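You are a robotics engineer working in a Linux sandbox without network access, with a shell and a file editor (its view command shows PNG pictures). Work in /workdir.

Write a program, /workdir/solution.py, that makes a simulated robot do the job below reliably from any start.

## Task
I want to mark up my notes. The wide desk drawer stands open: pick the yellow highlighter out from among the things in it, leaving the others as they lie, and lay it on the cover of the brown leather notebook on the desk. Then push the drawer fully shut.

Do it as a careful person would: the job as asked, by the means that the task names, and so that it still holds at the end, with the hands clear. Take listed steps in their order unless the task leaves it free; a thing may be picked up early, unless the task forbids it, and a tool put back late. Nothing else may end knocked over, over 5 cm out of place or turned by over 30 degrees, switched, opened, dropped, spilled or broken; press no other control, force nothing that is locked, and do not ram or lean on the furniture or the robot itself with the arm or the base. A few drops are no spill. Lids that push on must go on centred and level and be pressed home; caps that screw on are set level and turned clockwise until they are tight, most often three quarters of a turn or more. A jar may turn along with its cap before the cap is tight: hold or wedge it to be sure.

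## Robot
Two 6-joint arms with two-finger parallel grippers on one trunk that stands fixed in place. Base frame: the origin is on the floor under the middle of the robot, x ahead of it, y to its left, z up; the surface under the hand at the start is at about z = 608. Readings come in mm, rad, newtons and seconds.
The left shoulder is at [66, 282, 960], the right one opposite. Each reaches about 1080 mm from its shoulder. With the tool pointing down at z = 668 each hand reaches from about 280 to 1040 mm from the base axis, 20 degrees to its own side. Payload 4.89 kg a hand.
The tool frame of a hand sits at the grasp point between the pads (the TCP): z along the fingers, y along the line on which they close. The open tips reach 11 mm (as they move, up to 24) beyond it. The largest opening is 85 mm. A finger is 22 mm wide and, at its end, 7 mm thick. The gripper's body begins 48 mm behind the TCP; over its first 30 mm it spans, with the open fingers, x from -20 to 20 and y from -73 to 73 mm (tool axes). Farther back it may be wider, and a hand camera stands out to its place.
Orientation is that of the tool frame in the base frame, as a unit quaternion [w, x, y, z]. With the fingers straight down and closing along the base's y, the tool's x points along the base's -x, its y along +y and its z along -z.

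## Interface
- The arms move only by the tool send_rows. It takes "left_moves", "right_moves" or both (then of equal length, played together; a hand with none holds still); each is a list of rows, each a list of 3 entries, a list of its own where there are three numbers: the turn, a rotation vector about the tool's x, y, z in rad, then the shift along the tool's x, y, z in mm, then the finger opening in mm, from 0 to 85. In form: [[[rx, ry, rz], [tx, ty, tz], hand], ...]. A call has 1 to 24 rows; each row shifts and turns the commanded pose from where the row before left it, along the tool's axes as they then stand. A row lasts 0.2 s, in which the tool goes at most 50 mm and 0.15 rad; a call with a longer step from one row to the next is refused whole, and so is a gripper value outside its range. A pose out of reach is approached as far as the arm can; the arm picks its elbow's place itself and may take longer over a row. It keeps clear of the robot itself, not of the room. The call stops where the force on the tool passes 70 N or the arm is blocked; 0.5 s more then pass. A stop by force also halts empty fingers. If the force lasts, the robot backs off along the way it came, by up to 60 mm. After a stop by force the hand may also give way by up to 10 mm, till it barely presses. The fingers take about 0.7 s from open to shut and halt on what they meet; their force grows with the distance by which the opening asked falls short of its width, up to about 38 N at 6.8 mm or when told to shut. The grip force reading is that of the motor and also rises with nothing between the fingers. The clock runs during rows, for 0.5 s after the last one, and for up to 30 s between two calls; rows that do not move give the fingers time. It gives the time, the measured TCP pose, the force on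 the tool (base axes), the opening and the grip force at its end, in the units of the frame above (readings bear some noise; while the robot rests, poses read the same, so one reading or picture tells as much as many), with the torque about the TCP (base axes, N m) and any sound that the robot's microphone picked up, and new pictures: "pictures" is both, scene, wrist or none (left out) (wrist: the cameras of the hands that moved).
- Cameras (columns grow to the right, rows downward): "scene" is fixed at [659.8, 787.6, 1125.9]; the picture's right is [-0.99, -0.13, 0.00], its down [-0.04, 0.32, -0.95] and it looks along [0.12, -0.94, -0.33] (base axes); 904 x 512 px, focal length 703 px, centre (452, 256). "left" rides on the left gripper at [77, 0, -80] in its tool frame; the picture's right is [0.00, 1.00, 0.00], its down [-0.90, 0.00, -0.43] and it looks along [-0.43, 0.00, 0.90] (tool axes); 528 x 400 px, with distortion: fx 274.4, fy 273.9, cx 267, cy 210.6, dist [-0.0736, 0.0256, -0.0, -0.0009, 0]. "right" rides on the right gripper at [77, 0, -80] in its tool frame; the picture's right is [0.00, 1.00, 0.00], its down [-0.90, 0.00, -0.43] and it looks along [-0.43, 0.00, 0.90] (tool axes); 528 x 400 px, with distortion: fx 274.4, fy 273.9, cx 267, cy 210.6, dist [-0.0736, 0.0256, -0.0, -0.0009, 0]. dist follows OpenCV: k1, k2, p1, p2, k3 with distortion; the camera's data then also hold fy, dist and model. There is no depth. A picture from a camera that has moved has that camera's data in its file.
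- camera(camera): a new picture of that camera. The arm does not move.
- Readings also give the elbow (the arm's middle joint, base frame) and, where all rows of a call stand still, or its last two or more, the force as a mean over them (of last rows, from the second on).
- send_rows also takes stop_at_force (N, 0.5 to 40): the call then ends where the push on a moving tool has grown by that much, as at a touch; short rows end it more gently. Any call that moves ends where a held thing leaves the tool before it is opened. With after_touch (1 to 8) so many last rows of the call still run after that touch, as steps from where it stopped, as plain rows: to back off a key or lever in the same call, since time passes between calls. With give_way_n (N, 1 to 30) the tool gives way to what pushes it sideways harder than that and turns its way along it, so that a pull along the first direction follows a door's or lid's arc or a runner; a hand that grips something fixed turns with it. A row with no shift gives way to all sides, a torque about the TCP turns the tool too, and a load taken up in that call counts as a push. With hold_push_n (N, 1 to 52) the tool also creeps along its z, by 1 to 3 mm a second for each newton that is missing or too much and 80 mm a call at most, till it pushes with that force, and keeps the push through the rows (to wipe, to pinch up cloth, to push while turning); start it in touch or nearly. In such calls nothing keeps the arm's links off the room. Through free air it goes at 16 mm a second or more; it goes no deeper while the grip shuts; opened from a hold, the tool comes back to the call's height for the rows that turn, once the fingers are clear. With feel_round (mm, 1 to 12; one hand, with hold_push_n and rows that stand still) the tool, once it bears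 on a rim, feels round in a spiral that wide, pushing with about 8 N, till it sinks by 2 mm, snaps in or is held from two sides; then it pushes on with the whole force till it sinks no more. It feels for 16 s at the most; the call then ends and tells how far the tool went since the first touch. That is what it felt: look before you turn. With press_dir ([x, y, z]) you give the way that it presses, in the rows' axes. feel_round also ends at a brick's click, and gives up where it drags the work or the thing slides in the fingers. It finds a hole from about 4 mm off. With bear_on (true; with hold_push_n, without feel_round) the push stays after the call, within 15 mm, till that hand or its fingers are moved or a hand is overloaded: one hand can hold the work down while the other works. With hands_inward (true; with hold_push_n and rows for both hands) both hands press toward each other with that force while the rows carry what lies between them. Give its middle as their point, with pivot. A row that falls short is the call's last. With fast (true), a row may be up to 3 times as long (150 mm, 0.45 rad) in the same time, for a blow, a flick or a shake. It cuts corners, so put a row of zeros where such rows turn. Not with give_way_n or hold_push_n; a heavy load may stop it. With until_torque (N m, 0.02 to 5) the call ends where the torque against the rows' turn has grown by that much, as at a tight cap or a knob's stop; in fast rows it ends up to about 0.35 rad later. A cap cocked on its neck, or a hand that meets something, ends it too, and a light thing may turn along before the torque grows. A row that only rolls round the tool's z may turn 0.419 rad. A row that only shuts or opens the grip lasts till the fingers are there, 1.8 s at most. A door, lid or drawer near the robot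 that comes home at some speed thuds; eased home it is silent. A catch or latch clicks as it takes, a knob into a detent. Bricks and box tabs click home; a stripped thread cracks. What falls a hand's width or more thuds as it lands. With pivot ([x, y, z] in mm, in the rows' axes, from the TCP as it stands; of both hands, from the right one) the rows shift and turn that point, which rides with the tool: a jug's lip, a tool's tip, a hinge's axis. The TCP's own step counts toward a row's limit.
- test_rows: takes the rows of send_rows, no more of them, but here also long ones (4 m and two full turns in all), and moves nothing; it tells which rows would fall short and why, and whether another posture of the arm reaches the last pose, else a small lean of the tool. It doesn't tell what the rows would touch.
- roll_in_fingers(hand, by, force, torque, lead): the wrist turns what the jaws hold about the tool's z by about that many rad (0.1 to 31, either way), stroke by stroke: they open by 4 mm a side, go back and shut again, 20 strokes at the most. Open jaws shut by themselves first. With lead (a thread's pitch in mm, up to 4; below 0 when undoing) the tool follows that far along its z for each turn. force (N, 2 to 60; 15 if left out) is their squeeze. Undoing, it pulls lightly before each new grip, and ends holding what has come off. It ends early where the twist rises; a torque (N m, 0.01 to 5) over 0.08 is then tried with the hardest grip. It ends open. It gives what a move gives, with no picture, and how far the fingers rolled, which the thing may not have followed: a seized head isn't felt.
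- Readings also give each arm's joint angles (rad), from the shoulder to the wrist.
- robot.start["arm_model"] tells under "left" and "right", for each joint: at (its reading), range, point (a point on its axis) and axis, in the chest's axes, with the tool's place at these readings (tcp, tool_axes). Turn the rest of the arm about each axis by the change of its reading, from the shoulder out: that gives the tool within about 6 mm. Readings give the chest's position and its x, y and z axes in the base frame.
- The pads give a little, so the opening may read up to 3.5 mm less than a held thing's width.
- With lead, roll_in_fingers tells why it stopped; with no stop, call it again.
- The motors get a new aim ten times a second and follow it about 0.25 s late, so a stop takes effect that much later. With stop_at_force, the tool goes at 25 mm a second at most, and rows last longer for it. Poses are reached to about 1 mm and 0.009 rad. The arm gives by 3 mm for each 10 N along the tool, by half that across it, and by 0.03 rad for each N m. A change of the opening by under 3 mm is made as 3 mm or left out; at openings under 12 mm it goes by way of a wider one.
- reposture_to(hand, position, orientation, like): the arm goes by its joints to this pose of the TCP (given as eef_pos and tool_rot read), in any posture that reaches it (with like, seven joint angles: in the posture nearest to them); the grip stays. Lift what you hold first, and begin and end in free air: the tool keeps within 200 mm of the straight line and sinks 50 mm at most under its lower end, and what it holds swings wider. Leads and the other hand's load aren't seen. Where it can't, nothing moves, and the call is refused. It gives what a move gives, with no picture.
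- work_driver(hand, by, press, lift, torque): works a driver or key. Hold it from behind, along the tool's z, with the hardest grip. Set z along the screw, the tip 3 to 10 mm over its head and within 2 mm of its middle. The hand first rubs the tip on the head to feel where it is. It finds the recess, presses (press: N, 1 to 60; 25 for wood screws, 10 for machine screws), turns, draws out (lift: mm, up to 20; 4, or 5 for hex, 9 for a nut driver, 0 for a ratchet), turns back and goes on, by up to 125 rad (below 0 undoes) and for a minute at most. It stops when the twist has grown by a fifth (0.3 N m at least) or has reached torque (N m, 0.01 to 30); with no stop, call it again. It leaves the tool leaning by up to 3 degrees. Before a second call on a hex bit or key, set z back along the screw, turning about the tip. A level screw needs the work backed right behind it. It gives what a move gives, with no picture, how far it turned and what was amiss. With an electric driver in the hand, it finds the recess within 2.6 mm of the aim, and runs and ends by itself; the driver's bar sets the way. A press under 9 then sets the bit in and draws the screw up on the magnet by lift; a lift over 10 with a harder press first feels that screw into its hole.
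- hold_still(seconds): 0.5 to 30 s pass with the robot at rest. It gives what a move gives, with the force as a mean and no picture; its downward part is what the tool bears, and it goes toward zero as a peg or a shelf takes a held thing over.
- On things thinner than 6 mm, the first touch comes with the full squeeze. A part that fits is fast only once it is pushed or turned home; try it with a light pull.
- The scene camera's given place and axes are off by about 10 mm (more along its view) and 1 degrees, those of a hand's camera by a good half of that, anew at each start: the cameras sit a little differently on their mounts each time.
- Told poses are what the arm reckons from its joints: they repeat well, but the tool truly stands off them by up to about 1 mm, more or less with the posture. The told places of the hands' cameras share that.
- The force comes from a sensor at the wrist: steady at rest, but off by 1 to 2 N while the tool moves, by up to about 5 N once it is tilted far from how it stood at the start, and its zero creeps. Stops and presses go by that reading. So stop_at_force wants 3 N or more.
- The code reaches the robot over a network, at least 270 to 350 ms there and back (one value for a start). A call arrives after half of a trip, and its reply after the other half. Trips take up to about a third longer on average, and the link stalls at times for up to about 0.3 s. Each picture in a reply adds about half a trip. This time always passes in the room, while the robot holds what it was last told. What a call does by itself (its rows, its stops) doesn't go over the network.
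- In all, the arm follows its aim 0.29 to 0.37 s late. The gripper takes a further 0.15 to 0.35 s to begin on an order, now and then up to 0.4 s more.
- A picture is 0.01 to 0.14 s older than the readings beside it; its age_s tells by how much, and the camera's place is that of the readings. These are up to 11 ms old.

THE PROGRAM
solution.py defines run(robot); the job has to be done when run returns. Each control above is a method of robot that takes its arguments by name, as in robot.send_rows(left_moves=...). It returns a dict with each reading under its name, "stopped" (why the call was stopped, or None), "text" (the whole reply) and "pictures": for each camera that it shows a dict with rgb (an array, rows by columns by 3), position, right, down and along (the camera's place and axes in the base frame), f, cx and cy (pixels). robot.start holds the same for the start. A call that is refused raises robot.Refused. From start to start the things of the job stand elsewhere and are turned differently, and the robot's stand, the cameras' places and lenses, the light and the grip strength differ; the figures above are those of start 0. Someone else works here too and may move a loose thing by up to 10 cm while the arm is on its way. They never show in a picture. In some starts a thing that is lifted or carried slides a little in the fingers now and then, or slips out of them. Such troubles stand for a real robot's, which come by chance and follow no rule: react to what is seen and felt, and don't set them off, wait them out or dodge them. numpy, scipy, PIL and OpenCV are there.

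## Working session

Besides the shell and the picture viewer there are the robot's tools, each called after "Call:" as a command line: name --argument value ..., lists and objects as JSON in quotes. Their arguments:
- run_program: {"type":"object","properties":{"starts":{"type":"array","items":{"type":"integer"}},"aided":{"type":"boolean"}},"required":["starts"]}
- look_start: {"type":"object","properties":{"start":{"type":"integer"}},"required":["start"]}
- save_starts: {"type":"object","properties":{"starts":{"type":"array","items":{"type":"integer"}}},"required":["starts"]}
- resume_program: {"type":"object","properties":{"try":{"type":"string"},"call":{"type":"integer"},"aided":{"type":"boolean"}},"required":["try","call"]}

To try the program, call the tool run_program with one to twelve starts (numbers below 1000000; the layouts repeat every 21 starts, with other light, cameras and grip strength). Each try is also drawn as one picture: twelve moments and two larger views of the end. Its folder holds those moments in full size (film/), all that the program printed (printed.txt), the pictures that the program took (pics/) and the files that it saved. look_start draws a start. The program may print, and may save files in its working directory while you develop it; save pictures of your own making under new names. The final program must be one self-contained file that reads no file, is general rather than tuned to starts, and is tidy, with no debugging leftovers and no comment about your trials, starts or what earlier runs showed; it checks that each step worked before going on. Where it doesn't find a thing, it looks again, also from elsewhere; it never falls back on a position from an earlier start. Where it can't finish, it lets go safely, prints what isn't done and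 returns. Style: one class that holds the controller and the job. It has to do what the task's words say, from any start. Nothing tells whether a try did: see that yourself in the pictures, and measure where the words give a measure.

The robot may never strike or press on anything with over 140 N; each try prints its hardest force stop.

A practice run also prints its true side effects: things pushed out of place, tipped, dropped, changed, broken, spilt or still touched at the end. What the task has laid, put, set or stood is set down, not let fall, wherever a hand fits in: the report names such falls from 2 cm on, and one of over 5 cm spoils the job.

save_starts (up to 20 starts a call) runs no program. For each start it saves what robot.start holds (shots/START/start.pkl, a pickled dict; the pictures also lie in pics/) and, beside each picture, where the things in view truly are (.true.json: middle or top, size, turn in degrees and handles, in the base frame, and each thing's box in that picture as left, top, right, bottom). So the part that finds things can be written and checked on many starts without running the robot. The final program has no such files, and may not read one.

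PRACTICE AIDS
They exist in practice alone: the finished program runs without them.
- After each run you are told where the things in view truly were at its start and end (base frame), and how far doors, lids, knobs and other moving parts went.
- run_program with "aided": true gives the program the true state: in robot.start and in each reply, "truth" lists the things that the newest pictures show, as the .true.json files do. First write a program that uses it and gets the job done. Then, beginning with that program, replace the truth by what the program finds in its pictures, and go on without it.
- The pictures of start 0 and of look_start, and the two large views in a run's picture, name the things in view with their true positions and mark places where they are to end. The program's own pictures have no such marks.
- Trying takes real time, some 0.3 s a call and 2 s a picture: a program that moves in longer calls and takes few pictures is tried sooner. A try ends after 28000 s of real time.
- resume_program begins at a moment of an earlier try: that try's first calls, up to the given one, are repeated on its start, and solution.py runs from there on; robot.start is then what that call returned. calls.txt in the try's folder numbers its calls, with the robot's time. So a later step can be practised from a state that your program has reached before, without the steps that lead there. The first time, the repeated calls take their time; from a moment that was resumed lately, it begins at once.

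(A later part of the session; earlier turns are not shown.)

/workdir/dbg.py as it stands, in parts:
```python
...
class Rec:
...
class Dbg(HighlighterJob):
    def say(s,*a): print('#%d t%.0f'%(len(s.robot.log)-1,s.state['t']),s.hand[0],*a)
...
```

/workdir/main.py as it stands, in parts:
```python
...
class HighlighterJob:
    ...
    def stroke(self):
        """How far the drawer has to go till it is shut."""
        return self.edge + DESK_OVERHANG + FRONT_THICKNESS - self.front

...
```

Call:
run_program --starts '[33,34,35,36,37,38,39,40,41,63,66,69]'

```text
start 33: the program ran to its end; ended at 164 s after 88 calls; force stops 0; side effects: none; picture: runs/021_start33/film.png
truly, at the start (base frame, mm): highlighter middle [780.0, 0.0, 617.0], turned 9.0 degrees; leather notebook middle [978.0, 55.0, 758.0], turned -33.0 degrees; wide desk drawer middle [801.0, -30.0, 636.0], slid to 260.0 (shut 0.0, open 340.0); wide desk drawer key middle [655.0, -464.0, 685.0], turned to -0.0 degrees (shut 0.0, open 90.0); hole punch lever middle [750.0, 102.0, 666.0], turned to -0.0 degrees (shut 0.0, open 16.0); stapler arm middle [781.0, 230.0, 649.0], turned to -0.0 degrees (shut 0.0, open 9.0); glue stick middle [733.0, -233.0, 620.0], turned -75.0 degrees; index card middle [790.0, -330.0, 609.0], turned -118.0 degrees; marker pen middle [780.0, -167.0, 616.0], turned 93.0 degrees; stapler middle [780.0, 230.0, 624.0], turned -9.0 degrees; hole punch middle [760.0, 100.0, 627.0], turned -102.0 degrees; marker cap middle [829.0, -165.0, 616.0], turned 93.0 degrees; calculator middle [780.0, 370.0, 618.0], turned -83.0 degrees; pencil middle [790.0, -110.0, 612.0], turned 8.0 degrees
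truly, at the end (base frame, mm): highlighter middle [973.0, 56.0, 777.0], turned 10.0 degrees; leather notebook middle [978.0, 55.0, 758.0], turned -33.0 degrees; wide desk drawer middle [1061.0, -30.0, 636.0], slid to -0.0 (shut 0.0, open 340.0); notebook cover middle [980.0, 54.0, 767.0], turned to -0.0 degrees (shut 0.0, open 170.0); laptop lid middle [1271.0, 137.0, 765.0], turned to -0.0 degrees (shut 0.0, open 110.0)
truly, parts that move: wide desk drawer slides from 0 (shut) to 340 (open) mm: 260 at the start, -0 to 260 on the way, -0 at the end; wide desk drawer key turns from 0 (shut) to 90 (open) degrees: -0 at the start, -0 to -0 on the way, -0 at the end; hole punch lever turns from 0 (shut) to 16 (open) degrees: -0 at the start, -0 to -0 on the way, -0 at the end; stapler arm turns from 0 (shut) to 9 (open) degrees: -0 at the start, -0 to -0 on the way, -0 at the end; notebook cover turns from 0 (shut) to 170 (open) degrees: -0 at the start, -0 to -0 on the way, -0 at the end; laptop lid turns from 0 (shut) to 110 (open) degrees: -0 at the start, -0 to -0 on the way, -0 at the end
Done: the highlighter lies on the notebook and the drawer is shut.

start 34: the program ran to its end; ended at 160 s after 87 calls; force stops 0; side effects: none; picture: runs/021_start34/film.png
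truly, at the start (base frame, mm): highlighter middle [780.0, 0.0, 617.0], turned 9.0 degrees; leather notebook middle [1015.0, 62.0, 758.0], turned 2.0 degrees; wide desk drawer middle [801.0, -30.0, 636.0], slid to 260.0 (shut 0.0, open 340.0); stapler arm middle [781.0, 230.0, 649.0], turned to -0.0 degrees (shut 0.0, open 9.0); wide desk drawer key middle [655.0, -464.0, 685.0], turned to -0.0 degrees (shut 0.0, open 90.0); hole punch lever middle [750.0, 102.0, 666.0], turned to -0.0 degrees (shut 0.0, open 16.0); calculator middle [780.0, 370.0, 618.0], turned -83.0 degrees; stapler middle [780.0, 230.0, 624.0], turned -9.0 degrees; hole punch middle [760.0, 100.0, 627.0], turned -102.0 degrees
truly, at the end (base frame, mm): highlighter middle [1008.0, 69.0, 777.0], turned 10.0 degrees; leather notebook middle [1015.0, 62.0, 758.0], turned 2.0 degrees; wide desk drawer middle [1061.0, -30.0, 636.0], slid to 0.0 (shut 0.0, open 340.0); notebook cover middle [1017.0, 62.0, 767.0], turned to -0.0 degrees (shut 0.0, open 170.0); laptop lid middle [1271.0, 137.0, 765.0], turned to -0.0 degrees (shut 0.0, open 110.0); laptop middle [1271.0, 137.0, 756.0], turned -87.0 degrees
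truly, parts that move: wide desk drawer slides from 0 (shut) to 340 (open) mm: 260 at the start, -0 to 260 on the way, 0 at the end; stapler arm turns from 0 (shut) to 9 (open) degrees: -0 at the start, -0 to -0 on the way, -0 at the end; wide desk drawer key turns from 0 (shut) to 90 (open) degrees: -0 at the start, -0 to -0 on the way, -0 at the end; hole punch lever turns from 0 (shut) to 16 (open) degrees: -0 at the start, -0 to -0 on the way, -0 at the end; notebook cover turns from 0 (shut) to 170 (open) degrees: -0 at the start, -0 to -0 on the way, -0 at the end; laptop lid turns from 0 (shut) to 110 (open) degrees: -0 at the start, -0 to -0 on the way, -0 at the end
Done: the highlighter lies on the notebook and the drawer is shut.

start 35: the program ran to its end; ended at 151 s after 83 calls; force stops 0; side effects: none; picture: runs/021_start35/film.png
truly, at the start (base frame, mm): highlighter middle [516.0, -516.0, 617.0], turned -36.0 degrees; leather notebook middle [767.0, -539.0, 758.0], turned 59.0 degrees; wide desk drawer middle [510.0, -552.0, 636.0], slid to 260.0 (shut 0.0, open 340.0); hole punch lever middle [567.0, -423.0, 666.0], turned to -0.0 degrees (shut 0.0, open 16.0); notebook cover middle [768.0, -537.0, 767.0], turned to -0.0 degrees (shut 0.0, open 170.0); marker pen middle [479.0, -554.0, 616.0], turned 41.0 degrees; marker cap middle [511.0, -590.0, 616.0], turned 41.0 degrees; hole punch middle [573.0, -431.0, 627.0], turned -147.0 degrees; pencil middle [446.0, -601.0, 612.0], turned -37.0 degrees; marker pen middle [398.0, -634.0, 616.0], turned 48.0 degrees; calculator middle [778.0, -254.0, 618.0], turned -128.0 degrees
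truly, at the end (base frame, mm): highlighter middle [765.0, -534.0, 777.0], turned -30.0 degrees; leather notebook middle [767.0, -539.0, 758.0], turned 59.0 degrees; wide desk drawer middle [694.0, -735.0, 636.0], slid to -0.0 (shut 0.0, open 340.0); notebook cover middle [768.0, -537.0, 767.0], turned to -0.0 degrees (shut 0.0, open 170.0); stapler arm middle [864.0, -538.0, 649.0], turned to -0.0 degrees (shut 0.0, open 9.0); hole punch middle [757.0, -615.0, 627.0], turned -147.0 degrees; stapler middle [863.0, -537.0, 624.0], turned -54.0 degrees; laptop lid middle [961.0, -766.0, 765.0], turned to -0.0 degrees (shut 0.0, open 110.0); laptop middle [961.0, -766.0, 756.0], turned -132.0 degrees
truly, parts that move: wide desk drawer slides from 0 (shut) to 340 (open) mm: 260 at the start, -0 to 260 on the way, -0 at the end; hole punch lever turns from 0 (shut) to 16 (open) degrees: -0 at the start, -0 to -0 on the way, -0 at the end; notebook cover turns from 0 (shut) to 170 (open) degrees: -0 at the start, -0 to -0 on the way, -0 at the end; stapler arm turns from 0 (shut) to 9 (open) degrees: -0 at the start, -0 to -0 on the way, -0 at the end; laptop lid turns from 0 (shut) to 110 (open) degrees: -0 at the start, -0 to -0 on the way, -0 at the end
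Done: the highlighter lies on the notebook and the drawer is shut.

start 36: the program ran to its end; ended at 207 s after 119 calls; force stops 0; side effects: none; picture: runs/021_start36/film.png
truly, at the start (base frame, mm): highlighter middle [797.0, -11.0, 616.0], turned -88.0 degrees; leather notebook middle [945.0, -205.0, 758.0], turned 174.0 degrees; wide desk drawer middle [751.0, -80.0, 636.0], slid to 260.0 (shut 0.0, open 340.0); stapler arm middle [731.0, 180.0, 649.0], turned to -0.0 degrees (shut 0.0, open 9.0); glue stick middle [683.0, -283.0, 620.0], turned -75.0 degrees; wide desk drawer key middle [605.0, -514.0, 685.0], turned to -0.0 degrees (shut 0.0, open 90.0); hole punch lever middle [700.0, 52.0, 666.0], turned to -0.0 degrees (shut 0.0, open 16.0); marker pen middle [730.0, -217.0, 616.0], turned 93.0 degrees; stapler middle [730.0, 180.0, 624.0], turned -9.0 degrees; index card middle [740.0, -380.0, 609.0], turned -118.0 degrees; calculator middle [730.0, 320.0, 618.0], turned -83.0 degrees; marker cap middle [779.0, -215.0, 616.0], turned 93.0 degrees; pencil middle [740.0, -160.0, 612.0], turned 8.0 degrees; hole punch middle [710.0, 50.0, 627.0], turned -102.0 degrees; notebook cover middle [943.0, -205.0, 767.0], turned to -0.0 degrees (shut 0.0, open 170.0); marker pen middle [730.0, -103.0, 616.0], turned 86.0 degrees
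truly, at the end (base frame, mm): highlighter middle [949.0, -200.0, 777.0], turned -150.0 degrees; leather notebook middle [945.0, -205.0, 758.0], turned 174.0 degrees; wide desk drawer middle [1011.0, -80.0, 636.0], slid to -0.0 (shut 0.0, open 340.0); notebook cover middle [943.0, -205.0, 767.0], turned to -0.0 degrees (shut 0.0, open 170.0); memory stick middle [1145.0, -364.0, 754.0], turned -20.0 degrees; glue stick middle [943.0, -283.0, 621.0], turned -75.0 degrees; marker pen middle [990.0, -217.0, 617.0], turned 93.0 degrees; eraser middle [1193.0, -306.0, 755.0], turned -82.0 degrees; pencil middle [1000.0, -160.0, 612.0], turned 8.0 degrees; marker pen middle [990.0, -103.0, 617.0], turned 86.0 degrees; marker cap middle [1039.0, -215.0, 617.0], turned 93.0 degrees; marker cap middle [1039.0, -106.0, 617.0], turned 86.0 degrees; hole punch lever middle [960.0, 52.0, 666.0], turned to -0.0 degrees (shut 0.0, open 16.0); wide desk drawer key middle [865.0, -514.0, 685.0], turned to -0.0 degrees (shut 0.0, open 90.0)
truly, parts that move: wide desk drawer slides from 0 (shut) to 340 (open) mm: 260 at the start, -0 to 330.1 on the way, -0 at the end; stapler arm turns from 0 (shut) to 9 (open) degrees: -0 at the start, -0 to -0 on the way, -0 at the end; wide desk drawer key turns from 0 (shut) to 90 (open) degrees: -0 at the start, -0 to -0 on the way, -0 at the end; hole punch lever turns from 0 (shut) to 16 (open) degrees: -0 at the start, -0 to -0 on the way, -0 at the end; notebook cover turns from 0 (shut) to 170 (open) degrees: -0 at the start, -0 to -0 on the way, -0 at the end; left mouse button slides from 0 (shut) to 1 (open) mm: -0 at the start, -0 to -0 on the way, -0 at the end
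Done: the highlighter lies on the notebook and the drawer is shut.

start 37: the program ran to its end; ended at 344 s after 207 calls; force stops 0; side effects: none; picture: runs/021_start37/film.png
truly, at the start (base frame, mm): highlighter middle [780.0, 0.0, 617.0], turned 9.0 degrees; leather notebook middle [985.0, 107.0, 758.0], turned -24.0 degrees; wide desk drawer middle [801.0, -30.0, 636.0], slid to 260.0 (shut 0.0, open 340.0); wide desk drawer key middle [655.0, -464.0, 685.0], turned to -0.0 degrees (shut 0.0, open 90.0); glue stick middle [733.0, -233.0, 620.0], turned -75.0 degrees; index card middle [790.0, -330.0, 609.0], turned -118.0 degrees; marker pen middle [780.0, -167.0, 616.0], turned 93.0 degrees; stapler arm middle [781.0, 230.0, 649.0], turned to -0.0 degrees (shut 0.0, open 9.0); hole punch lever middle [750.0, 102.0, 666.0], turned to -0.0 degrees (shut 0.0, open 16.0); marker cap middle [829.0, -165.0, 616.0], turned 93.0 degrees; pencil middle [790.0, -110.0, 612.0], turned 8.0 degrees; stapler middle [780.0, 230.0, 624.0], turned -9.0 degrees; calculator middle [780.0, 370.0, 618.0], turned -83.0 degrees; hole punch middle [760.0, 100.0, 627.0], turned -102.0 degrees; marker pen middle [780.0, -53.0, 616.0], turned 86.0 degrees
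truly, at the end (base frame, mm): highlighter middle [976.0, 111.0, 777.0], turned -10.0 degrees; leather notebook middle [985.0, 107.0, 758.0], turned -24.0 degrees; wide desk drawer middle [1061.0, -30.0, 636.0], slid to -0.0 (shut 0.0, open 340.0); notebook cover middle [987.0, 106.0, 767.0], turned to -0.0 degrees (shut 0.0, open 170.0); laptop lid middle [1271.0, 137.0, 765.0], turned to -0.0 degrees (shut 0.0, open 110.0); laptop middle [1271.0, 137.0, 756.0], turned -87.0 degrees
truly, parts that move: wide desk drawer slides from 0 (shut) to 340 (open) mm: 260 at the start, -0 to 260 on the way, -0 at the end; wide desk drawer key turns from 0 (shut) to 90 (open) degrees: -0 at the start, -0 to -0 on the way, -0 at the end; stapler arm turns from 0 (shut) to 9 (open) degrees: -0 at the start, -0 to -0 on the way, -0 at the end; hole punch lever turns from 0 (shut) to 16 (open) degrees: -0 at the start, -0 to -0 on the way, -0 at the end; notebook cover turns from 0 (shut) to 170 (open) degrees: -0 at the start, -0 to -0 on the way, -0 at the end; laptop lid turns from 0 (shut) to 110 (open) degrees: -0 at the start, -0 to -0 on the way, -0 at the end
Setback: the highlighter has moved.
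Setback: the highlighter slipped out on the way up.
Setback: the highlighter slipped out on the way up.
Done: the highlighter lies on the notebook and the drawer is shut.

start 38: the program ran to its end; ended at 142 s after 83 calls; force stops 0; side effects: none; picture: runs/021_start38/film.png
truly, at the start (base frame, mm): highlighter middle [680.0, 0.0, 617.0], turned 9.0 degrees; leather notebook middle [887.0, 163.0, 758.0], turned -111.0 degrees; wide desk drawer middle [701.0, -30.0, 636.0], slid to 260.0 (shut 0.0, open 340.0); glue stick middle [633.0, -233.0, 620.0], turned -75.0 degrees; wide desk drawer key middle [555.0, -464.0, 685.0], turned to -0.0 degrees (shut 0.0, open 90.0); index card middle [690.0, -330.0, 609.0], turned -118.0 degrees; marker pen middle [680.0, -167.0, 616.0], turned 93.0 degrees; marker cap middle [729.0, -165.0, 616.0], turned 93.0 degrees; stapler arm middle [681.0, 230.0, 649.0], turned to -0.0 degrees (shut 0.0, open 9.0); notebook cover middle [887.0, 161.0, 767.0], turned to -0.0 degrees (shut 0.0, open 170.0); pencil middle [690.0, -110.0, 612.0], turned 8.0 degrees; calculator middle [680.0, 370.0, 618.0], turned -83.0 degrees; stapler middle [680.0, 230.0, 624.0], turned -9.0 degrees; marker pen middle [680.0, -53.0, 616.0], turned 86.0 degrees; hole punch lever middle [650.0, 102.0, 666.0], turned to -0.0 degrees (shut 0.0, open 16.0); marker cap middle [729.0, -56.0, 616.0], turned 86.0 degrees
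truly, at the end (base frame, mm): highlighter middle [882.0, 159.0, 777.0], turned 30.0 degrees; leather notebook middle [887.0, 163.0, 758.0], turned -111.0 degrees; wide desk drawer middle [961.0, -30.0, 636.0], slid to -0.0 (shut 0.0, open 340.0); notebook cover middle [887.0, 161.0, 767.0], turned to -0.0 degrees (shut 0.0, open 170.0); laptop lid middle [1171.0, 137.0, 765.0], turned to -0.0 degrees (shut 0.0, open 110.0); laptop middle [1171.0, 137.0, 756.0], turned -87.0 degrees
truly, parts that move: wide desk drawer slides from 0 (shut) to 340 (open) mm: 260 at the start, -0 to 260 on the way, -0 at the end; wide desk drawer key turns from 0 (shut) to 90 (open) degrees: -0 at the start, -0 to -0 on the way, -0 at the end; stapler arm turns from 0 (shut) to 9 (open) degrees: -0 at the start, -0 to -0 on the way, -0 at the end; notebook cover turns from 0 (shut) to 170 (open) degrees: -0 at the start, -0 to -0 on the way, -0 at the end; hole punch lever turns from 0 (shut) to 16 (open) degrees: -0 at the start, -0 to -0 on the way, -0 at the end; laptop lid turns from 0 (shut) to 110 (open) degrees: -0 at the start, -0 to -0 on the way, -0 at the end
Done: the highlighter lies on the notebook and the drawer is shut.

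start 39: the program ran to its end; ended at 438 s after 262 calls; force stops 0; side effects: none; picture: runs/021_start39/film.png
truly, at the start (base frame, mm): highlighter middle [780.0, 0.0, 617.0], turned 9.0 degrees; leather notebook middle [951.0, -83.0, 758.0], turned 177.0 degrees; wide desk drawer middle [801.0, -30.0, 636.0], slid to 260.0 (shut 0.0, open 340.0); wide desk drawer key middle [655.0, -464.0, 685.0], turned to -0.0 degrees (shut 0.0, open 90.0); glue stick middle [733.0, -233.0, 620.0], turned -75.0 degrees; hole punch lever middle [750.0, 102.0, 666.0], turned to -0.0 degrees (shut 0.0, open 16.0); index card middle [790.0, -330.0, 609.0], turned -118.0 degrees; stapler arm middle [781.0, 230.0, 649.0], turned to -0.0 degrees (shut 0.0, open 9.0)
truly, at the end (base frame, mm): highlighter middle [943.0, -83.0, 777.0], turned 19.0 degrees; leather notebook middle [951.0, -83.0, 758.0], turned 177.0 degrees; wide desk drawer middle [1057.0, -30.0, 636.0], slid to 4.1 (shut 0.0, open 340.0); notebook cover middle [949.0, -83.0, 767.0], turned to -0.0 degrees (shut 0.0, open 170.0); hole punch lever middle [1006.0, 102.0, 666.0], turned to -0.0 degrees (shut 0.0, open 16.0); marker pen middle [1036.0, -53.0, 616.0], turned 86.0 degrees; hole punch middle [1016.0, 100.0, 627.0], turned -102.0 degrees; pencil middle [1046.0, -110.0, 612.0], turned 8.0 degrees; marker pen middle [1036.0, -167.0, 617.0], turned 93.0 degrees; glue stick middle [989.0, -233.0, 620.0], turned -75.0 degrees; marker cap middle [1085.0, -56.0, 616.0], turned 86.0 degrees; marker cap middle [1085.0, -165.0, 617.0], turned 93.0 degrees; stapler arm middle [1037.0, 230.0, 649.0], turned to -0.0 degrees (shut 0.0, open 9.0)
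truly, parts that move: wide desk drawer slides from 0 (shut) to 340 (open) mm: 260 at the start, 4.1 to 260 on the way, 4.1 at the end; wide desk drawer key turns from 0 (shut) to 90 (open) degrees: -0 at the start, -0 to -0 on the way, -0 at the end; hole punch lever turns from 0 (shut) to 16 (open) degrees: -0 at the start, -0 to -0 on the way, -0 at the end; stapler arm turns from 0 (shut) to 9 (open) degrees: -0 at the start, -0 to -0 on the way, -0 at the end; notebook cover turns from 0 (shut) to 170 (open) degrees: -0 at the start, -0 to -0 on the way, -0 at the end
Setback: the drawer did not come home.
Setback: the drawer did not come home.
Setback: the drawer did not come home.
Setback: the drawer did not come home.
Setback: the drawer did not come home.
Setback: the drawer did not come home.
Setback: the drawer did not come home.
Setback: the drawer did not come home.
Not done: the highlighter is on the notebook, but the drawer is not shut.

start 40: the program ran to its end; ended at 157 s after 85 calls; force stops 0; side effects: none; picture: runs/021_start40/film.png
truly, at the start (base frame, mm): highlighter middle [780.0, 0.0, 617.0], turned 9.0 degrees; leather notebook middle [961.0, 112.0, 758.0], turned 154.0 degrees; wide desk drawer middle [801.0, -30.0, 636.0], slid to 260.0 (shut 0.0, open 340.0); hole punch lever middle [750.0, 102.0, 666.0], turned to -0.0 degrees (shut 0.0, open 16.0); stapler arm middle [781.0, 230.0, 649.0], turned to -0.0 degrees (shut 0.0, open 9.0); wide desk drawer key middle [655.0, -464.0, 685.0], turned to -0.0 degrees (shut 0.0, open 90.0); stapler middle [780.0, 230.0, 624.0], turned -9.0 degrees; hole punch middle [760.0, 100.0, 627.0], turned -102.0 degrees; notebook cover middle [959.0, 113.0, 767.0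], turned to -0.0 degrees (shut 0.0, open 170.0); glue stick middle [733.0, -233.0, 620.0], turned -75.0 degrees; calculator middle [780.0, 370.0, 618.0], turned -83.0 degrees; index card middle [790.0, -330.0, 609.0], turned -118.0 degrees; marker pen middle [780.0, -167.0, 616.0], turned 93.0 degrees
truly, at the end (base frame, mm): highlighter middle [956.0, 111.0, 777.0], turned 20.0 degrees; leather notebook middle [961.0, 112.0, 758.0], turned 154.0 degrees; wide desk drawer middle [1061.0, -30.0, 636.0], slid to -0.0 (shut 0.0, open 340.0); notebook cover middle [959.0, 113.0, 767.0], turned to -0.0 degrees (shut 0.0, open 170.0); laptop lid middle [1271.0, 137.0, 765.0], turned to -0.0 degrees (shut 0.0, open 110.0)
truly, parts that move: wide desk drawer slides from 0 (shut) to 340 (open) mm: 260 at the start, -0 to 260 on the way, -0 at the end; hole punch lever turns from 0 (shut) to 16 (open) degrees: -0 at the start, -0 to -0 on the way, -0 at the end; stapler arm turns from 0 (shut) to 9 (open) degrees: -0 at the start, -0 to -0 on the way, -0 at the end; wide desk drawer key turns from 0 (shut) to 90 (open) degrees: -0 at the start, -0 to -0 on the way, -0 at the end; notebook cover turns from 0 (shut) to 170 (open) degrees: -0 at the start, -0 to -0 on the way, -0 at the end; laptop lid turns from 0 (shut) to 110 (open) degrees: -0 at the start, -0 to -0 on the way, -0 at the end
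Done: the highlighter lies on the notebook and the drawer is shut.

start 41: the program ran to its end; ended at 154 s after 83 calls; force stops 0; side effects: none; picture: runs/021_start41/film.png
truly, at the start (base frame, mm): highlighter middle [680.0, 0.0, 617.0], turned 9.0 degrees; leather notebook middle [935.0, -147.0, 758.0], turned -172.0 degrees; wide desk drawer middle [701.0, -29.0, 636.0], slid to 260.0 (shut 0.0, open 340.0); wide desk drawer key middle [555.0, -464.0, 685.0], turned to -0.0 degrees (shut 0.0, open 90.0); hole punch lever middle [650.0, 102.0, 666.0], turned to -0.0 degrees (shut 0.0, open 16.0); stapler arm middle [681.0, 230.0, 649.0], turned to -0.0 degrees (shut 0.0, open 9.0); glue stick middle [633.0, -233.0, 620.0], turned -75.0 degrees; index card middle [690.0, -330.0, 609.0], turned -118.0 degrees; hole punch middle [660.0, 100.0, 627.0], turned -102.0 degrees; marker pen middle [680.0, -167.0, 616.0], turned 93.0 degrees; stapler middle [680.0, 230.0, 624.0], turned -9.0 degrees
truly, at the end (base frame, mm): highlighter middle [936.0, -145.0, 777.0], turned -140.0 degrees; leather notebook middle [935.0, -147.0, 758.0], turned -172.0 degrees; wide desk drawer middle [961.0, -29.0, 636.0], slid to -0.0 (shut 0.0, open 340.0); notebook cover middle [933.0, -147.0, 767.0], turned to -0.0 degrees (shut 0.0, open 170.0); memory stick middle [1095.0, -313.0, 754.0], turned -20.0 degrees; eraser middle [1144.0, -255.0, 755.0], turned -82.0 degrees; marker pen middle [940.0, -167.0, 617.0], turned 93.0 degrees; glue stick middle [893.0, -233.0, 621.0], turned -75.0 degrees; pencil middle [950.0, -110.0, 612.0], turned 8.0 degrees; marker pen middle [940.0, -53.0, 617.0], turned 86.0 degrees; marker cap middle [989.0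, -165.0, 617.0], turned 93.0 degrees; marker cap middle [989.0, -56.0, 617.0], turned 86.0 degrees; hole punch lever middle [910.0, 102.0, 666.0], turned to -0.0 degrees (shut 0.0, open 16.0); index card middle [950.0, -330.0, 609.0], turned -118.0 degrees; wide desk drawer key middle [815.0, -464.0, 685.0], turned to -0.0 degrees (shut 0.0, open 90.0)
truly, parts that move: wide desk drawer slides from 0 (shut) to 340 (open) mm: 260 at the start, -0 to 260 on the way, -0 at the end; wide desk drawer key turns from 0 (shut) to 90 (open) degrees: -0 at the start, -0 to -0 on the way, -0 at the end; hole punch lever turns from 0 (shut) to 16 (open) degrees: -0 at the start, -0 to -0 on the way, -0 at the end; stapler arm turns from 0 (shut) to 9 (open) degrees: -0 at the start, -0 to -0 on the way, -0 at the end; notebook cover turns from 0 (shut) to 170 (open) degrees: -0 at the start, -0 to -0 on the way, -0 at the end
Done: the highlighter lies on the notebook and the drawer is shut.

start 63: the program ran to its end; ended at 163 s after 87 calls; force stops 0; side effects: none; picture: runs/021_start63/film.png
truly, at the start (base frame, mm): highlighter middle [830.0, 0.0, 617.0], turned 9.0 degrees; leather notebook middle [1018.0, 134.0, 758.0], turned -100.0 degrees; wide desk drawer middle [851.0, -30.0, 636.0], slid to 260.0 (shut 0.0, open 340.0); glue stick middle [783.0, -233.0, 620.0], turned -75.0 degrees; hole punch lever middle [800.0, 102.0, 666.0], turned to -0.0 degrees (shut 0.0, open 16.0); stapler arm middle [831.0, 230.0, 649.0], turned to -0.0 degrees (shut 0.0, open 9.0); marker pen middle [830.0, -167.0, 616.0], turned 93.0 degrees; wide desk drawer key middle [705.0, -464.0, 685.0], turned to -0.0 degrees (shut 0.0, open 90.0);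 pencil middle [840.0, -110.0, 612.0], turned 8.0 degrees; marker pen middle [830.0, -53.0, 616.0], turned 86.0 degrees; hole punch middle [810.0, 100.0, 627.0], turned -102.0 degrees; marker cap middle [879.0, -165.0, 616.0], turned 93.0 degrees; stapler middle [830.0, 230.0, 624.0], turned -9.0 degrees; index card middle [840.0, -330.0, 609.0], turned -118.0 degrees; calculator middle [830.0, 370.0, 618.0], turned -83.0 degrees; marker cap middle [879.0, -56.0, 616.0], turned 86.0 degrees
truly, at the end (base frame, mm): highlighter middle [1007.0, 140.0, 777.0], turned 20.0 degrees; leather notebook middle [1018.0, 134.0, 758.0], turned -100.0 degrees; wide desk drawer middle [1111.0, -30.0, 636.0], slid to -0.0 (shut 0.0, open 340.0); notebook cover middle [1018.0, 132.0, 767.0], turned to -0.0 degrees (shut 0.0, open 170.0)
truly, parts that move: wide desk drawer slides from 0 (shut) to 340 (open) mm: 260 at the start, -0 to 260 on the way, -0 at the end; hole punch lever turns from 0 (shut) to 16 (open) degrees: -0 at the start, -0 to -0 on the way, -0 at the end; stapler arm turns from 0 (shut) to 9 (open) degrees: -0 at the start, -0 to -0 on the way, -0 at the end; wide desk drawer key turns from 0 (shut) to 90 (open) degrees: -0 at the start, -0 to -0 on the way, -0 at the end; notebook cover turns from 0 (shut) to 170 (open) degrees: -0 at the start, -0 to -0 on the way, -0 at the end; laptop lid turns from 0 (shut) to 110 (open) degrees: -0 at the start, -0 to -0 on the way, -0 at the end
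Done: the highlighter lies on the notebook and the drawer is shut.

start 66: the program ran to its end; ended at 214 s after 117 calls; force stops 0; side effects: none; picture: runs/021_start66/film.png
truly, at the start (base frame, mm): highlighter middle [532.0, 601.0, 616.0], turned -47.0 degrees; leather notebook middle [746.0, 602.0, 758.0], turned 61.0 degrees; wide desk drawer middle [587.0, 475.0, 636.0], slid to 260.0 (shut 0.0, open 340.0); hole punch lever middle [458.0, 532.0, 666.0], turned to -0.0 degrees (shut 0.0, open 16.0); notebook cover middle [747.0, 603.0, 767.0], turned to -0.0 degrees (shut 0.0, open 170.0); stapler arm middle [390.0, 644.0, 649.0], turned to -0.0 degrees (shut 0.0, open 9.0); hole punch middle [467.0, 537.0, 627.0], turned -57.0 degrees; stapler middle [389.0, 643.0, 624.0], turned 36.0 degrees; pen middle [580.0, 651.0, 613.0], turned -31.0 degrees; pen middle [629.0, 672.0, 613.0], turned -50.0 degrees
truly, at the end (base frame, mm): highlighter middle [745.0, 602.0, 777.0], turned -60.0 degrees; leather notebook middle [746.0, 602.0, 758.0], turned 61.0 degrees; wide desk drawer middle [771.0, 658.0, 636.0], slid to -0.0 (shut 0.0, open 340.0); notebook cover middle [747.0, 603.0, 767.0], turned to -0.0 degrees (shut 0.0, open 170.0); memory stick middle [1067.0, 553.0, 754.0], turned 25.0 degrees; laptop lid middle [801.0, 925.0, 765.0], turned to -0.0 degrees (shut 0.0, open 110.0); laptop middle [801.0, 925.0, 756.0], turned -42.0 degrees
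truly, parts that move: wide desk drawer slides from 0 (shut) to 340 (open) mm: 260 at the start, -0 to 332 on the way, -0 at the end; hole punch lever turns from 0 (shut) to 16 (open) degrees: -0 at the start, -0 to -0 on the way, -0 at the end; notebook cover turns from 0 (shut) to 170 (open) degrees: -0 at the start, -0 to -0 on the way, -0 at the end; stapler arm turns from 0 (shut) to 9 (open) degrees: -0 at the start, -0 to -0 on the way, -0 at the end; laptop lid turns from 0 (shut) to 110 (open) degrees: -0 at the start, -0 to -0 on the way, -0 at the end; wide desk drawer key turns from 0 (shut) to 90 (open) degrees: -0 at the start, -0 to -0 on the way, -0 at the end
Done: the highlighter lies on the notebook and the drawer is shut.

start 69: the program ran to its end; ended at 156 s after 83 calls; force stops 0; side effects: none; picture: runs/021_start69/film.png
truly, at the start (base frame, mm): highlighter middle [730.0, 0.0, 617.0], turned 9.0 degrees; leather notebook middle [925.0, -75.0, 758.0], turned 154.0 degrees; wide desk drawer middle [751.0, -30.0, 636.0], slid to 260.0 (shut 0.0, open 340.0); hole punch lever middle [700.0, 102.0, 666.0], turned to -0.0 degrees (shut 0.0, open 16.0); stapler arm middle [731.0, 230.0, 649.0], turned to -0.0 degrees (shut 0.0, open 9.0); glue stick middle [683.0, -233.0, 620.0], turned -75.0 degrees; stapler middle [730.0, 230.0, 624.0], turned -9.0 degrees; hole punch middle [710.0, 100.0, 627.0], turned -102.0 degrees; marker pen middle [730.0, -167.0, 616.0], turned 93.0 degrees; wide desk drawer key middle [605.0, -464.0, 685.0], turned to -0.0 degrees (shut 0.0, open 90.0); notebook cover middle [923.0, -74.0, 767.0], turned to -0.0 degrees (shut 0.0, open 170.0); index card middle [740.0, -330.0, 609.0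], turned -118.0 degrees; marker cap middle [779.0, -165.0, 616.0], turned 93.0 degrees; calculator middle [730.0, 370.0, 618.0], turned -83.0 degrees; pencil middle [740.0, -110.0, 612.0], turned 8.0 degrees; marker pen middle [730.0, -53.0, 616.0], turned 86.0 degrees
truly, at the end (base frame, mm): highlighter middle [923.0, -73.0, 777.0], turned -140.0 degrees; leather notebook middle [925.0, -75.0, 758.0], turned 154.0 degrees; wide desk drawer middle [1011.0, -30.0, 636.0], slid to -0.0 (shut 0.0, open 340.0); notebook cover middle [923.0, -74.0, 767.0], turned to -0.0 degrees (shut 0.0, open 170.0); hole punch lever middle [960.0, 102.0, 666.0], turned to -0.0 degrees (shut 0.0, open 16.0); marker pen middle [990.0, -53.0, 617.0], turned 86.0 degrees; marker pen middle [990.0, -167.0, 617.0], turned 93.0 degrees; pencil middle [1000.0, -110.0, 612.0], turned 8.0 degrees; glue stick middle [943.0, -233.0, 621.0], turned -75.0 degrees; marker cap middle [1039.0, -56.0, 617.0], turned 86.0 degrees; hole punch middle [970.0, 100.0, 627.0], turned -102.0 degrees; marker cap middle [1039.0, -165.0, 617.0], turned 93.0 degrees; memory stick middle [1145.0, -314.0, 754.0], turned -20.0 degrees; eraser middle [1193.0, -256.0, 755.0], turned -82.0 degrees
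truly, parts that move: wide desk drawer slides from 0 (shut) to 340 (open) mm: 260 at the start, -0 to 260 on the way, -0 at the end; hole punch lever turns from 0 (shut) to 16 (open) degrees: -0 at the start, -0 to -0 on the way, -0 at the end; stapler arm turns from 0 (shut) to 9 (open) degrees: -0 at the start, -0 to -0 on the way, -0 at the end; wide desk drawer key turns from 0 (shut) to 90 (open) degrees: -0 at the start, -0 to -0 on the way, -0 at the end; notebook cover turns from 0 (shut) to 170 (open) degrees: -0 at the start, -0 to -0 on the way, -0 at the end
Done: the highlighter lies on the notebook and the drawer is shut.
```

```bash
cd /workdir && ls runs/021_start39 runs/021_start39/film && sed -n 55,135p runs/021_start39/calls.txt | cut -c1-260
```

```text
runs/021_start39:
calls.txt
film
film.png
pics
printed.txt
solution.py

runs/021_start39/film:
00_0s.png
01_24s.png
02_53s.png
03_78s.png
04_105s.png
05_130s.png
06_157s.png
07_199s.png
08_247s.png
09_312s.png
10_367s.png
11_438s.png
55 95.5 s camera
56 96.1 s test_rows
57 98.7 s send_rows
58 104.5 s send_rows
59 106.5 s send_rows
60 110.6 s send_rows
61 116.4 s send_rows
62 121.6 s send_rows
63 122.9 s send_rows
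64 124.1 s send_rows
65 125.4 s send_rows
66 126.6 s send_rows
67 127.8 s send_rows
68 129.0 s send_rows
69 130.3 s send_rows
70 131.5 s send_rows
71 132.7 s send_rows
72 134.0 s send_rows
73 135.2 s send_rows
74 136.4 s send_rows
75 137.6 s send_rows
76 139.4 s send_rows
77 142.1 s send_rows
78 144.5 s send_rows
79 144.9 s test_rows
80 147.6 s send_rows
81 148.0 s camera
82 148.5 s test_rows
83 151.1 s send_rows
84 157.0 s send_rows
85 159.0 s send_rows
86 161.1 s send_rows
87 162.3 s send_rows
88 163.5 s send_rows
89 164.8 s send_rows
90 166.0 s send_rows
91 167.2 s send_rows
92 168.5 s send_rows
93 169.7 s send_rows
94 170.9 s send_rows
95 172.1 s send_rows
96 173.3 s send_rows
97 174.6 s send_rows
98 175.8 s send_rows
99 177.0 s send_rows
100 178.2 s send_rows
101 179.5 s send_rows
102 181.3 s send_rows
103 183.7 s send_rows
104 186.2 s send_rows
105 186.6 s test_rows
106 189.2 s send_rows
107 189.5 s camera
108 190.1 s test_rows
109 192.7 s send_rows
110 198.5 s send_rows
111 200.6 s send_rows
112 202.4 s send_rows
113 203.6 s send_rows
114 204.8 s send_rows
115 206.1 s send_rows
116 207.3 s send_rows
117 208.5 s send_rows
118 209.7 s send_rows
119 211.0 s send_rows
120 212.2 s send_rows
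121 213.4 s send_rows
122 214.6 s send_rows
123 215.9 s send_rows
124 217.1 s send_rows
125 218.3 s send_rows
126 219.6 s send_rows
127 220.8 s send_rows
128 222.7 s send_rows
129 225.1 s send_rows
130 227.5 s send_rows
131 227.8 s test_rows
132 230.5 s send_rows
133 230.8 s camera
134 231.4 s test_rows
135 234.0 s send_rows
```

View /workdir/runs/021_start39/film.png

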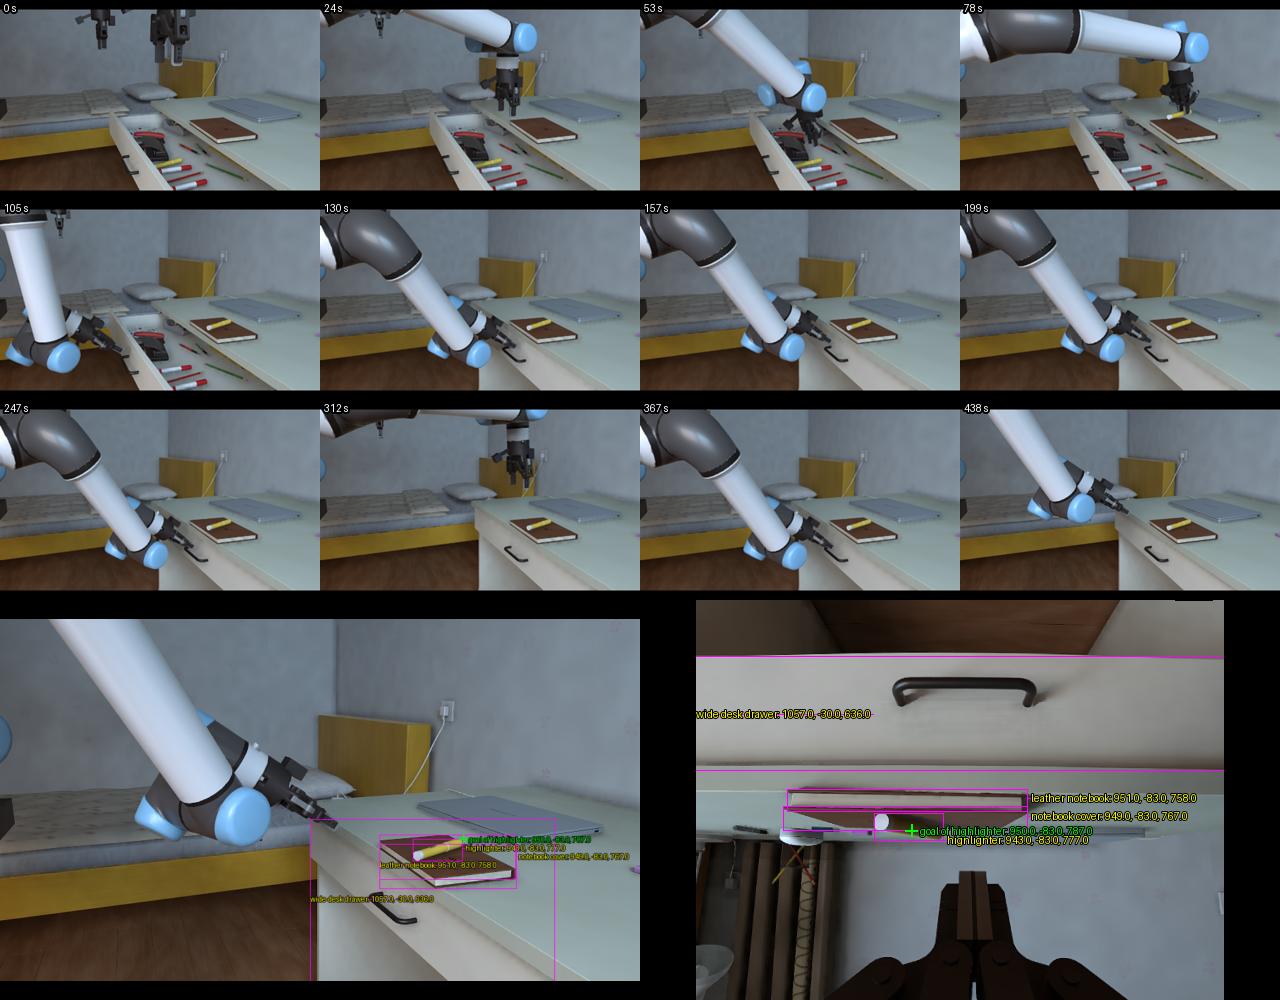

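```bash
cd /workdir && cp main.py main_v7.py && cat dbg.py && echo ------- && cat resume.py && echo ------- && cat replay.py && echo ------ && cat rd.py
```

```text
import pickle
np.set_printoptions(precision=0, suppress=True, linewidth=220)
class Rec:
    def __init__(s, r): s.r=r; s.start=r.start; s.Refused=r.Refused; s.log=[('start',None,r.start)]
    def __getattr__(s, n):
        def f(**k):
            x=getattr(s.r,n)(**k); s.log.append((n,k,x))
            if x.get('stopped') and 'as much as was asked' not in x['stopped']: print('   #%d'%(len(s.log)-1), x['stopped'][:70])
            return x
        return f
class Dbg(HighlighterJob):
    def say(s,*a): print('#%d t%.0f'%(len(s.robot.log)-1,s.state['t']),s.hand[0],*a)
    def plan_grasp(s,room):
        g=super().plan_grasp(room); s.say('book',s.book.centre[:2],'pen',s.pen.centre,s.lies_flat,g and (g.way,g.lean[2].round(2).tolist()[:2],g.held,'room %.1f'%g.room)); return g
    def let_go(s):
        s.say('let_go'); super().let_go()
    def slide_drawer(s,d):
        w=super().slide_drawer(d); s.say('slid %.0f front %.0f'%(w,s.front)); return w
def run(robot):
    r=Rec(robot)
    try: Dbg(r).run()
    finally: pickle.dump(r.log,open('log.pkl','wb'))
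-------


def run(robot):
    r=Rec(robot); first=pickle.load(open('/workdir/runs/RUN/log.pkl','rb'))[0][2]; now=robot.start
    r.start=first; r.log=[('start',None,first)]
    j=Dbg(r); j.choose_hand=lambda:None; j.take_stock(); del j.choose_hand
    j.take_stock=lambda:None; j.state=now
    j.hand=min(HANDS,key=lambda h:now[h+'_eef_pos'][2]); j.opening={h:now[h+'_opening'] if now[h+'_opening']<84 else 85 for h in HANDS}
    j.rise(); j.pen=j.search(j.find_pen,j.pen,'highlighter')
    try: j.run()
    finally: pickle.dump(r.log,open('log.pkl','wb'))
-------


class Replay(Rec):
    def __init__(s, r, log):
        s.r=r; s.start=log[0][2]; s.Refused=r.Refused; s.log=[log[0]]; s.old=log
    def __getattr__(s, n):
        def f(**k):
            i=len(s.log)
            if i<len(s.old):
                assert s.old[i][0]==n,(i,n,s.old[i][0]); x=s.old[i][2]
            else: x=getattr(s.r,n)(**k)
            s.log.append((n,k,x)); return x
        return f
def run(robot):
    r=Replay(robot,pickle.load(open('/workdir/runs/010_start29/log.pkl','rb'))[:43])
    try: Dbg(r).run()
    finally: pickle.dump(r.log,open('log.pkl','wb'))
------
import pickle,sys,numpy as np,cv2
# rd.py RUN a b : print calls, sheet of pictures
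L=pickle.load(open(sys.argv[1]+'/log.pkl','rb')); a,b=int(sys.argv[2]),int(sys.argv[3])
ims=[]
for i,(n,k,x) in enumerate(L):
    if not a<=i<=b: continue
    if n=='camera':
        im=cv2.resize(x['pictures'][k['camera']]['rgb'],(440,333),interpolation=cv2.INTER_AREA); cv2.putText(im,f'{i}',(5,20),0,.6,(255,255,0),2); ims.append(im)
    elif n=='send_rows':
        h='left' if 'left_moves' in k else 'right'
        print(i,'t%.1f'%x['t'],h[0],len(k[h+'_moves']),'g',k.get('stop_at_force'),x[h+'_eef_pos'],'F',x[h+'_contact_force'],'op',x[h+'_opening'],x[h+'_grip_force'],x['stopped'] or '',x.get('sound',''),[l for l in x['text'].split('\n') if not l.startswith(('left','right','chest','t:','stopped'))] if len(sys.argv)>4 else '')
if ims:
    while len(ims)%4: ims.append(ims[0]*0)
    cv2.imwrite('m0.png',np.vstack([np.hstack(ims[i:i+4]) for i in range(0,len(ims),4)])[...,::-1])
```

```bash
cd /workdir && cat > prs.py <<'EOF'


class Dbg2(Dbg):
    def press_home(s, touch, axes):
        s.say('press: edge %.1f front %.1f stroke %.1f heading %.3f' % (s.edge, s.front, s.stroke(), s.heading), 'touch', touch)
        r = super().press_home(touch, axes)
        s.say('pressed', r)
        return r
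MOST_ATTEMPTS = 2
def run(robot):
    r=Rec(robot)
    try: Dbg2(r).run()
    finally: pickle.dump(r.log,open('log.pkl','wb'))
EOF
cat main.py dbg.py prs.py > solution.py
```

```text
(no output)
```

Call:
run_program --starts '[39]' --aided true

```text
start 39: the program ran to its end; ended at 186 s after 104 calls; force stops 0; side effects: none; picture: runs/022_start39/film.png
truly, at the start (base frame, mm): highlighter middle [780.0, 0.0, 617.0], turned 9.0 degrees; leather notebook middle [951.0, -83.0, 758.0], turned 177.0 degrees; wide desk drawer middle [801.0, -30.0, 636.0], slid to 260.0 (shut 0.0, open 340.0); wide desk drawer key middle [655.0, -464.0, 685.0], turned to -0.0 degrees (shut 0.0, open 90.0); glue stick middle [733.0, -233.0, 620.0], turned -75.0 degrees; hole punch lever middle [750.0, 102.0, 666.0], turned to -0.0 degrees (shut 0.0, open 16.0); index card middle [790.0, -330.0, 609.0], turned -118.0 degrees; stapler arm middle [781.0, 230.0, 649.0], turned to -0.0 degrees (shut 0.0, open 9.0)
truly, at the end (base frame, mm): highlighter middle [933.0, -104.0, 777.0], turned 20.0 degrees; leather notebook middle [951.0, -83.0, 758.0], turned 177.0 degrees; wide desk drawer middle [1056.0, -30.0, 636.0], slid to 4.8 (shut 0.0, open 340.0); notebook cover middle [949.0, -83.0, 767.0], turned to -0.0 degrees (shut 0.0, open 170.0); hole punch lever middle [1005.0, 102.0, 666.0], turned to -0.0 degrees (shut 0.0, open 16.0); marker pen middle [1035.0, -53.0, 616.0], turned 86.0 degrees; hole punch middle [1015.0, 100.0, 627.0], turned -102.0 degrees; pencil middle [1045.0, -110.0, 612.0], turned 8.0 degrees; marker pen middle [1035.0, -167.0, 617.0], turned 93.0 degrees; glue stick middle [988.0, -233.0, 621.0], turned -75.0 degrees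; marker cap middle [1084.0, -56.0, 616.0], turned 86.0 degrees; marker cap middle [1084.0, -165.0, 617.0], turned 93.0 degrees; stapler arm middle [1037.0, 230.0, 649.0], turned to -0.0 degrees (shut 0.0, open 9.0)
truly, parts that move: wide desk drawer slides from 0 (shut) to 340 (open) mm: 260 at the start, 4.8 to 260 on the way, 4.8 at the end; wide desk drawer key turns from 0 (shut) to 90 (open) degrees: -0 at the start, -0 to -0 on the way, -0 at the end; hole punch lever turns from 0 (shut) to 16 (open) degrees: -0 at the start, -0 to -0 on the way, -0 at the end; stapler arm turns from 0 (shut) to 9 (open) degrees: -0 at the start, -0 to -0 on the way, -0 at the end; notebook cover turns from 0 (shut) to 170 (open) degrees: -0 at the start, -0 to -0 on the way, -0 at the end
#27 t31 r book [947. -85.] pen [784.  -0. 616.] True (1, [0.17, -0.1], array([12.,  0., 18.]), 'room 5.0')
#59 t106 r press: edge 859.0 front 657.0 stroke 240.0 heading 0.000 touch [614. -27. 694.]
#76 t139 r pressed (np.float64(255.47865771275497), False)
Setback: the drawer did not come home.
#79 t145 r let_go
#86 t160 r press: edge 859.0 front 913.5 stroke -16.5 heading 0.000 touch [870. -29. 694.]
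#101 t180 r pressed (np.float64(-1.1000000000001418), False)
Setback: the drawer did not come home.
#104 t186 r let_go
Not done: the highlighter is on the notebook, but the drawer is not shut.
```

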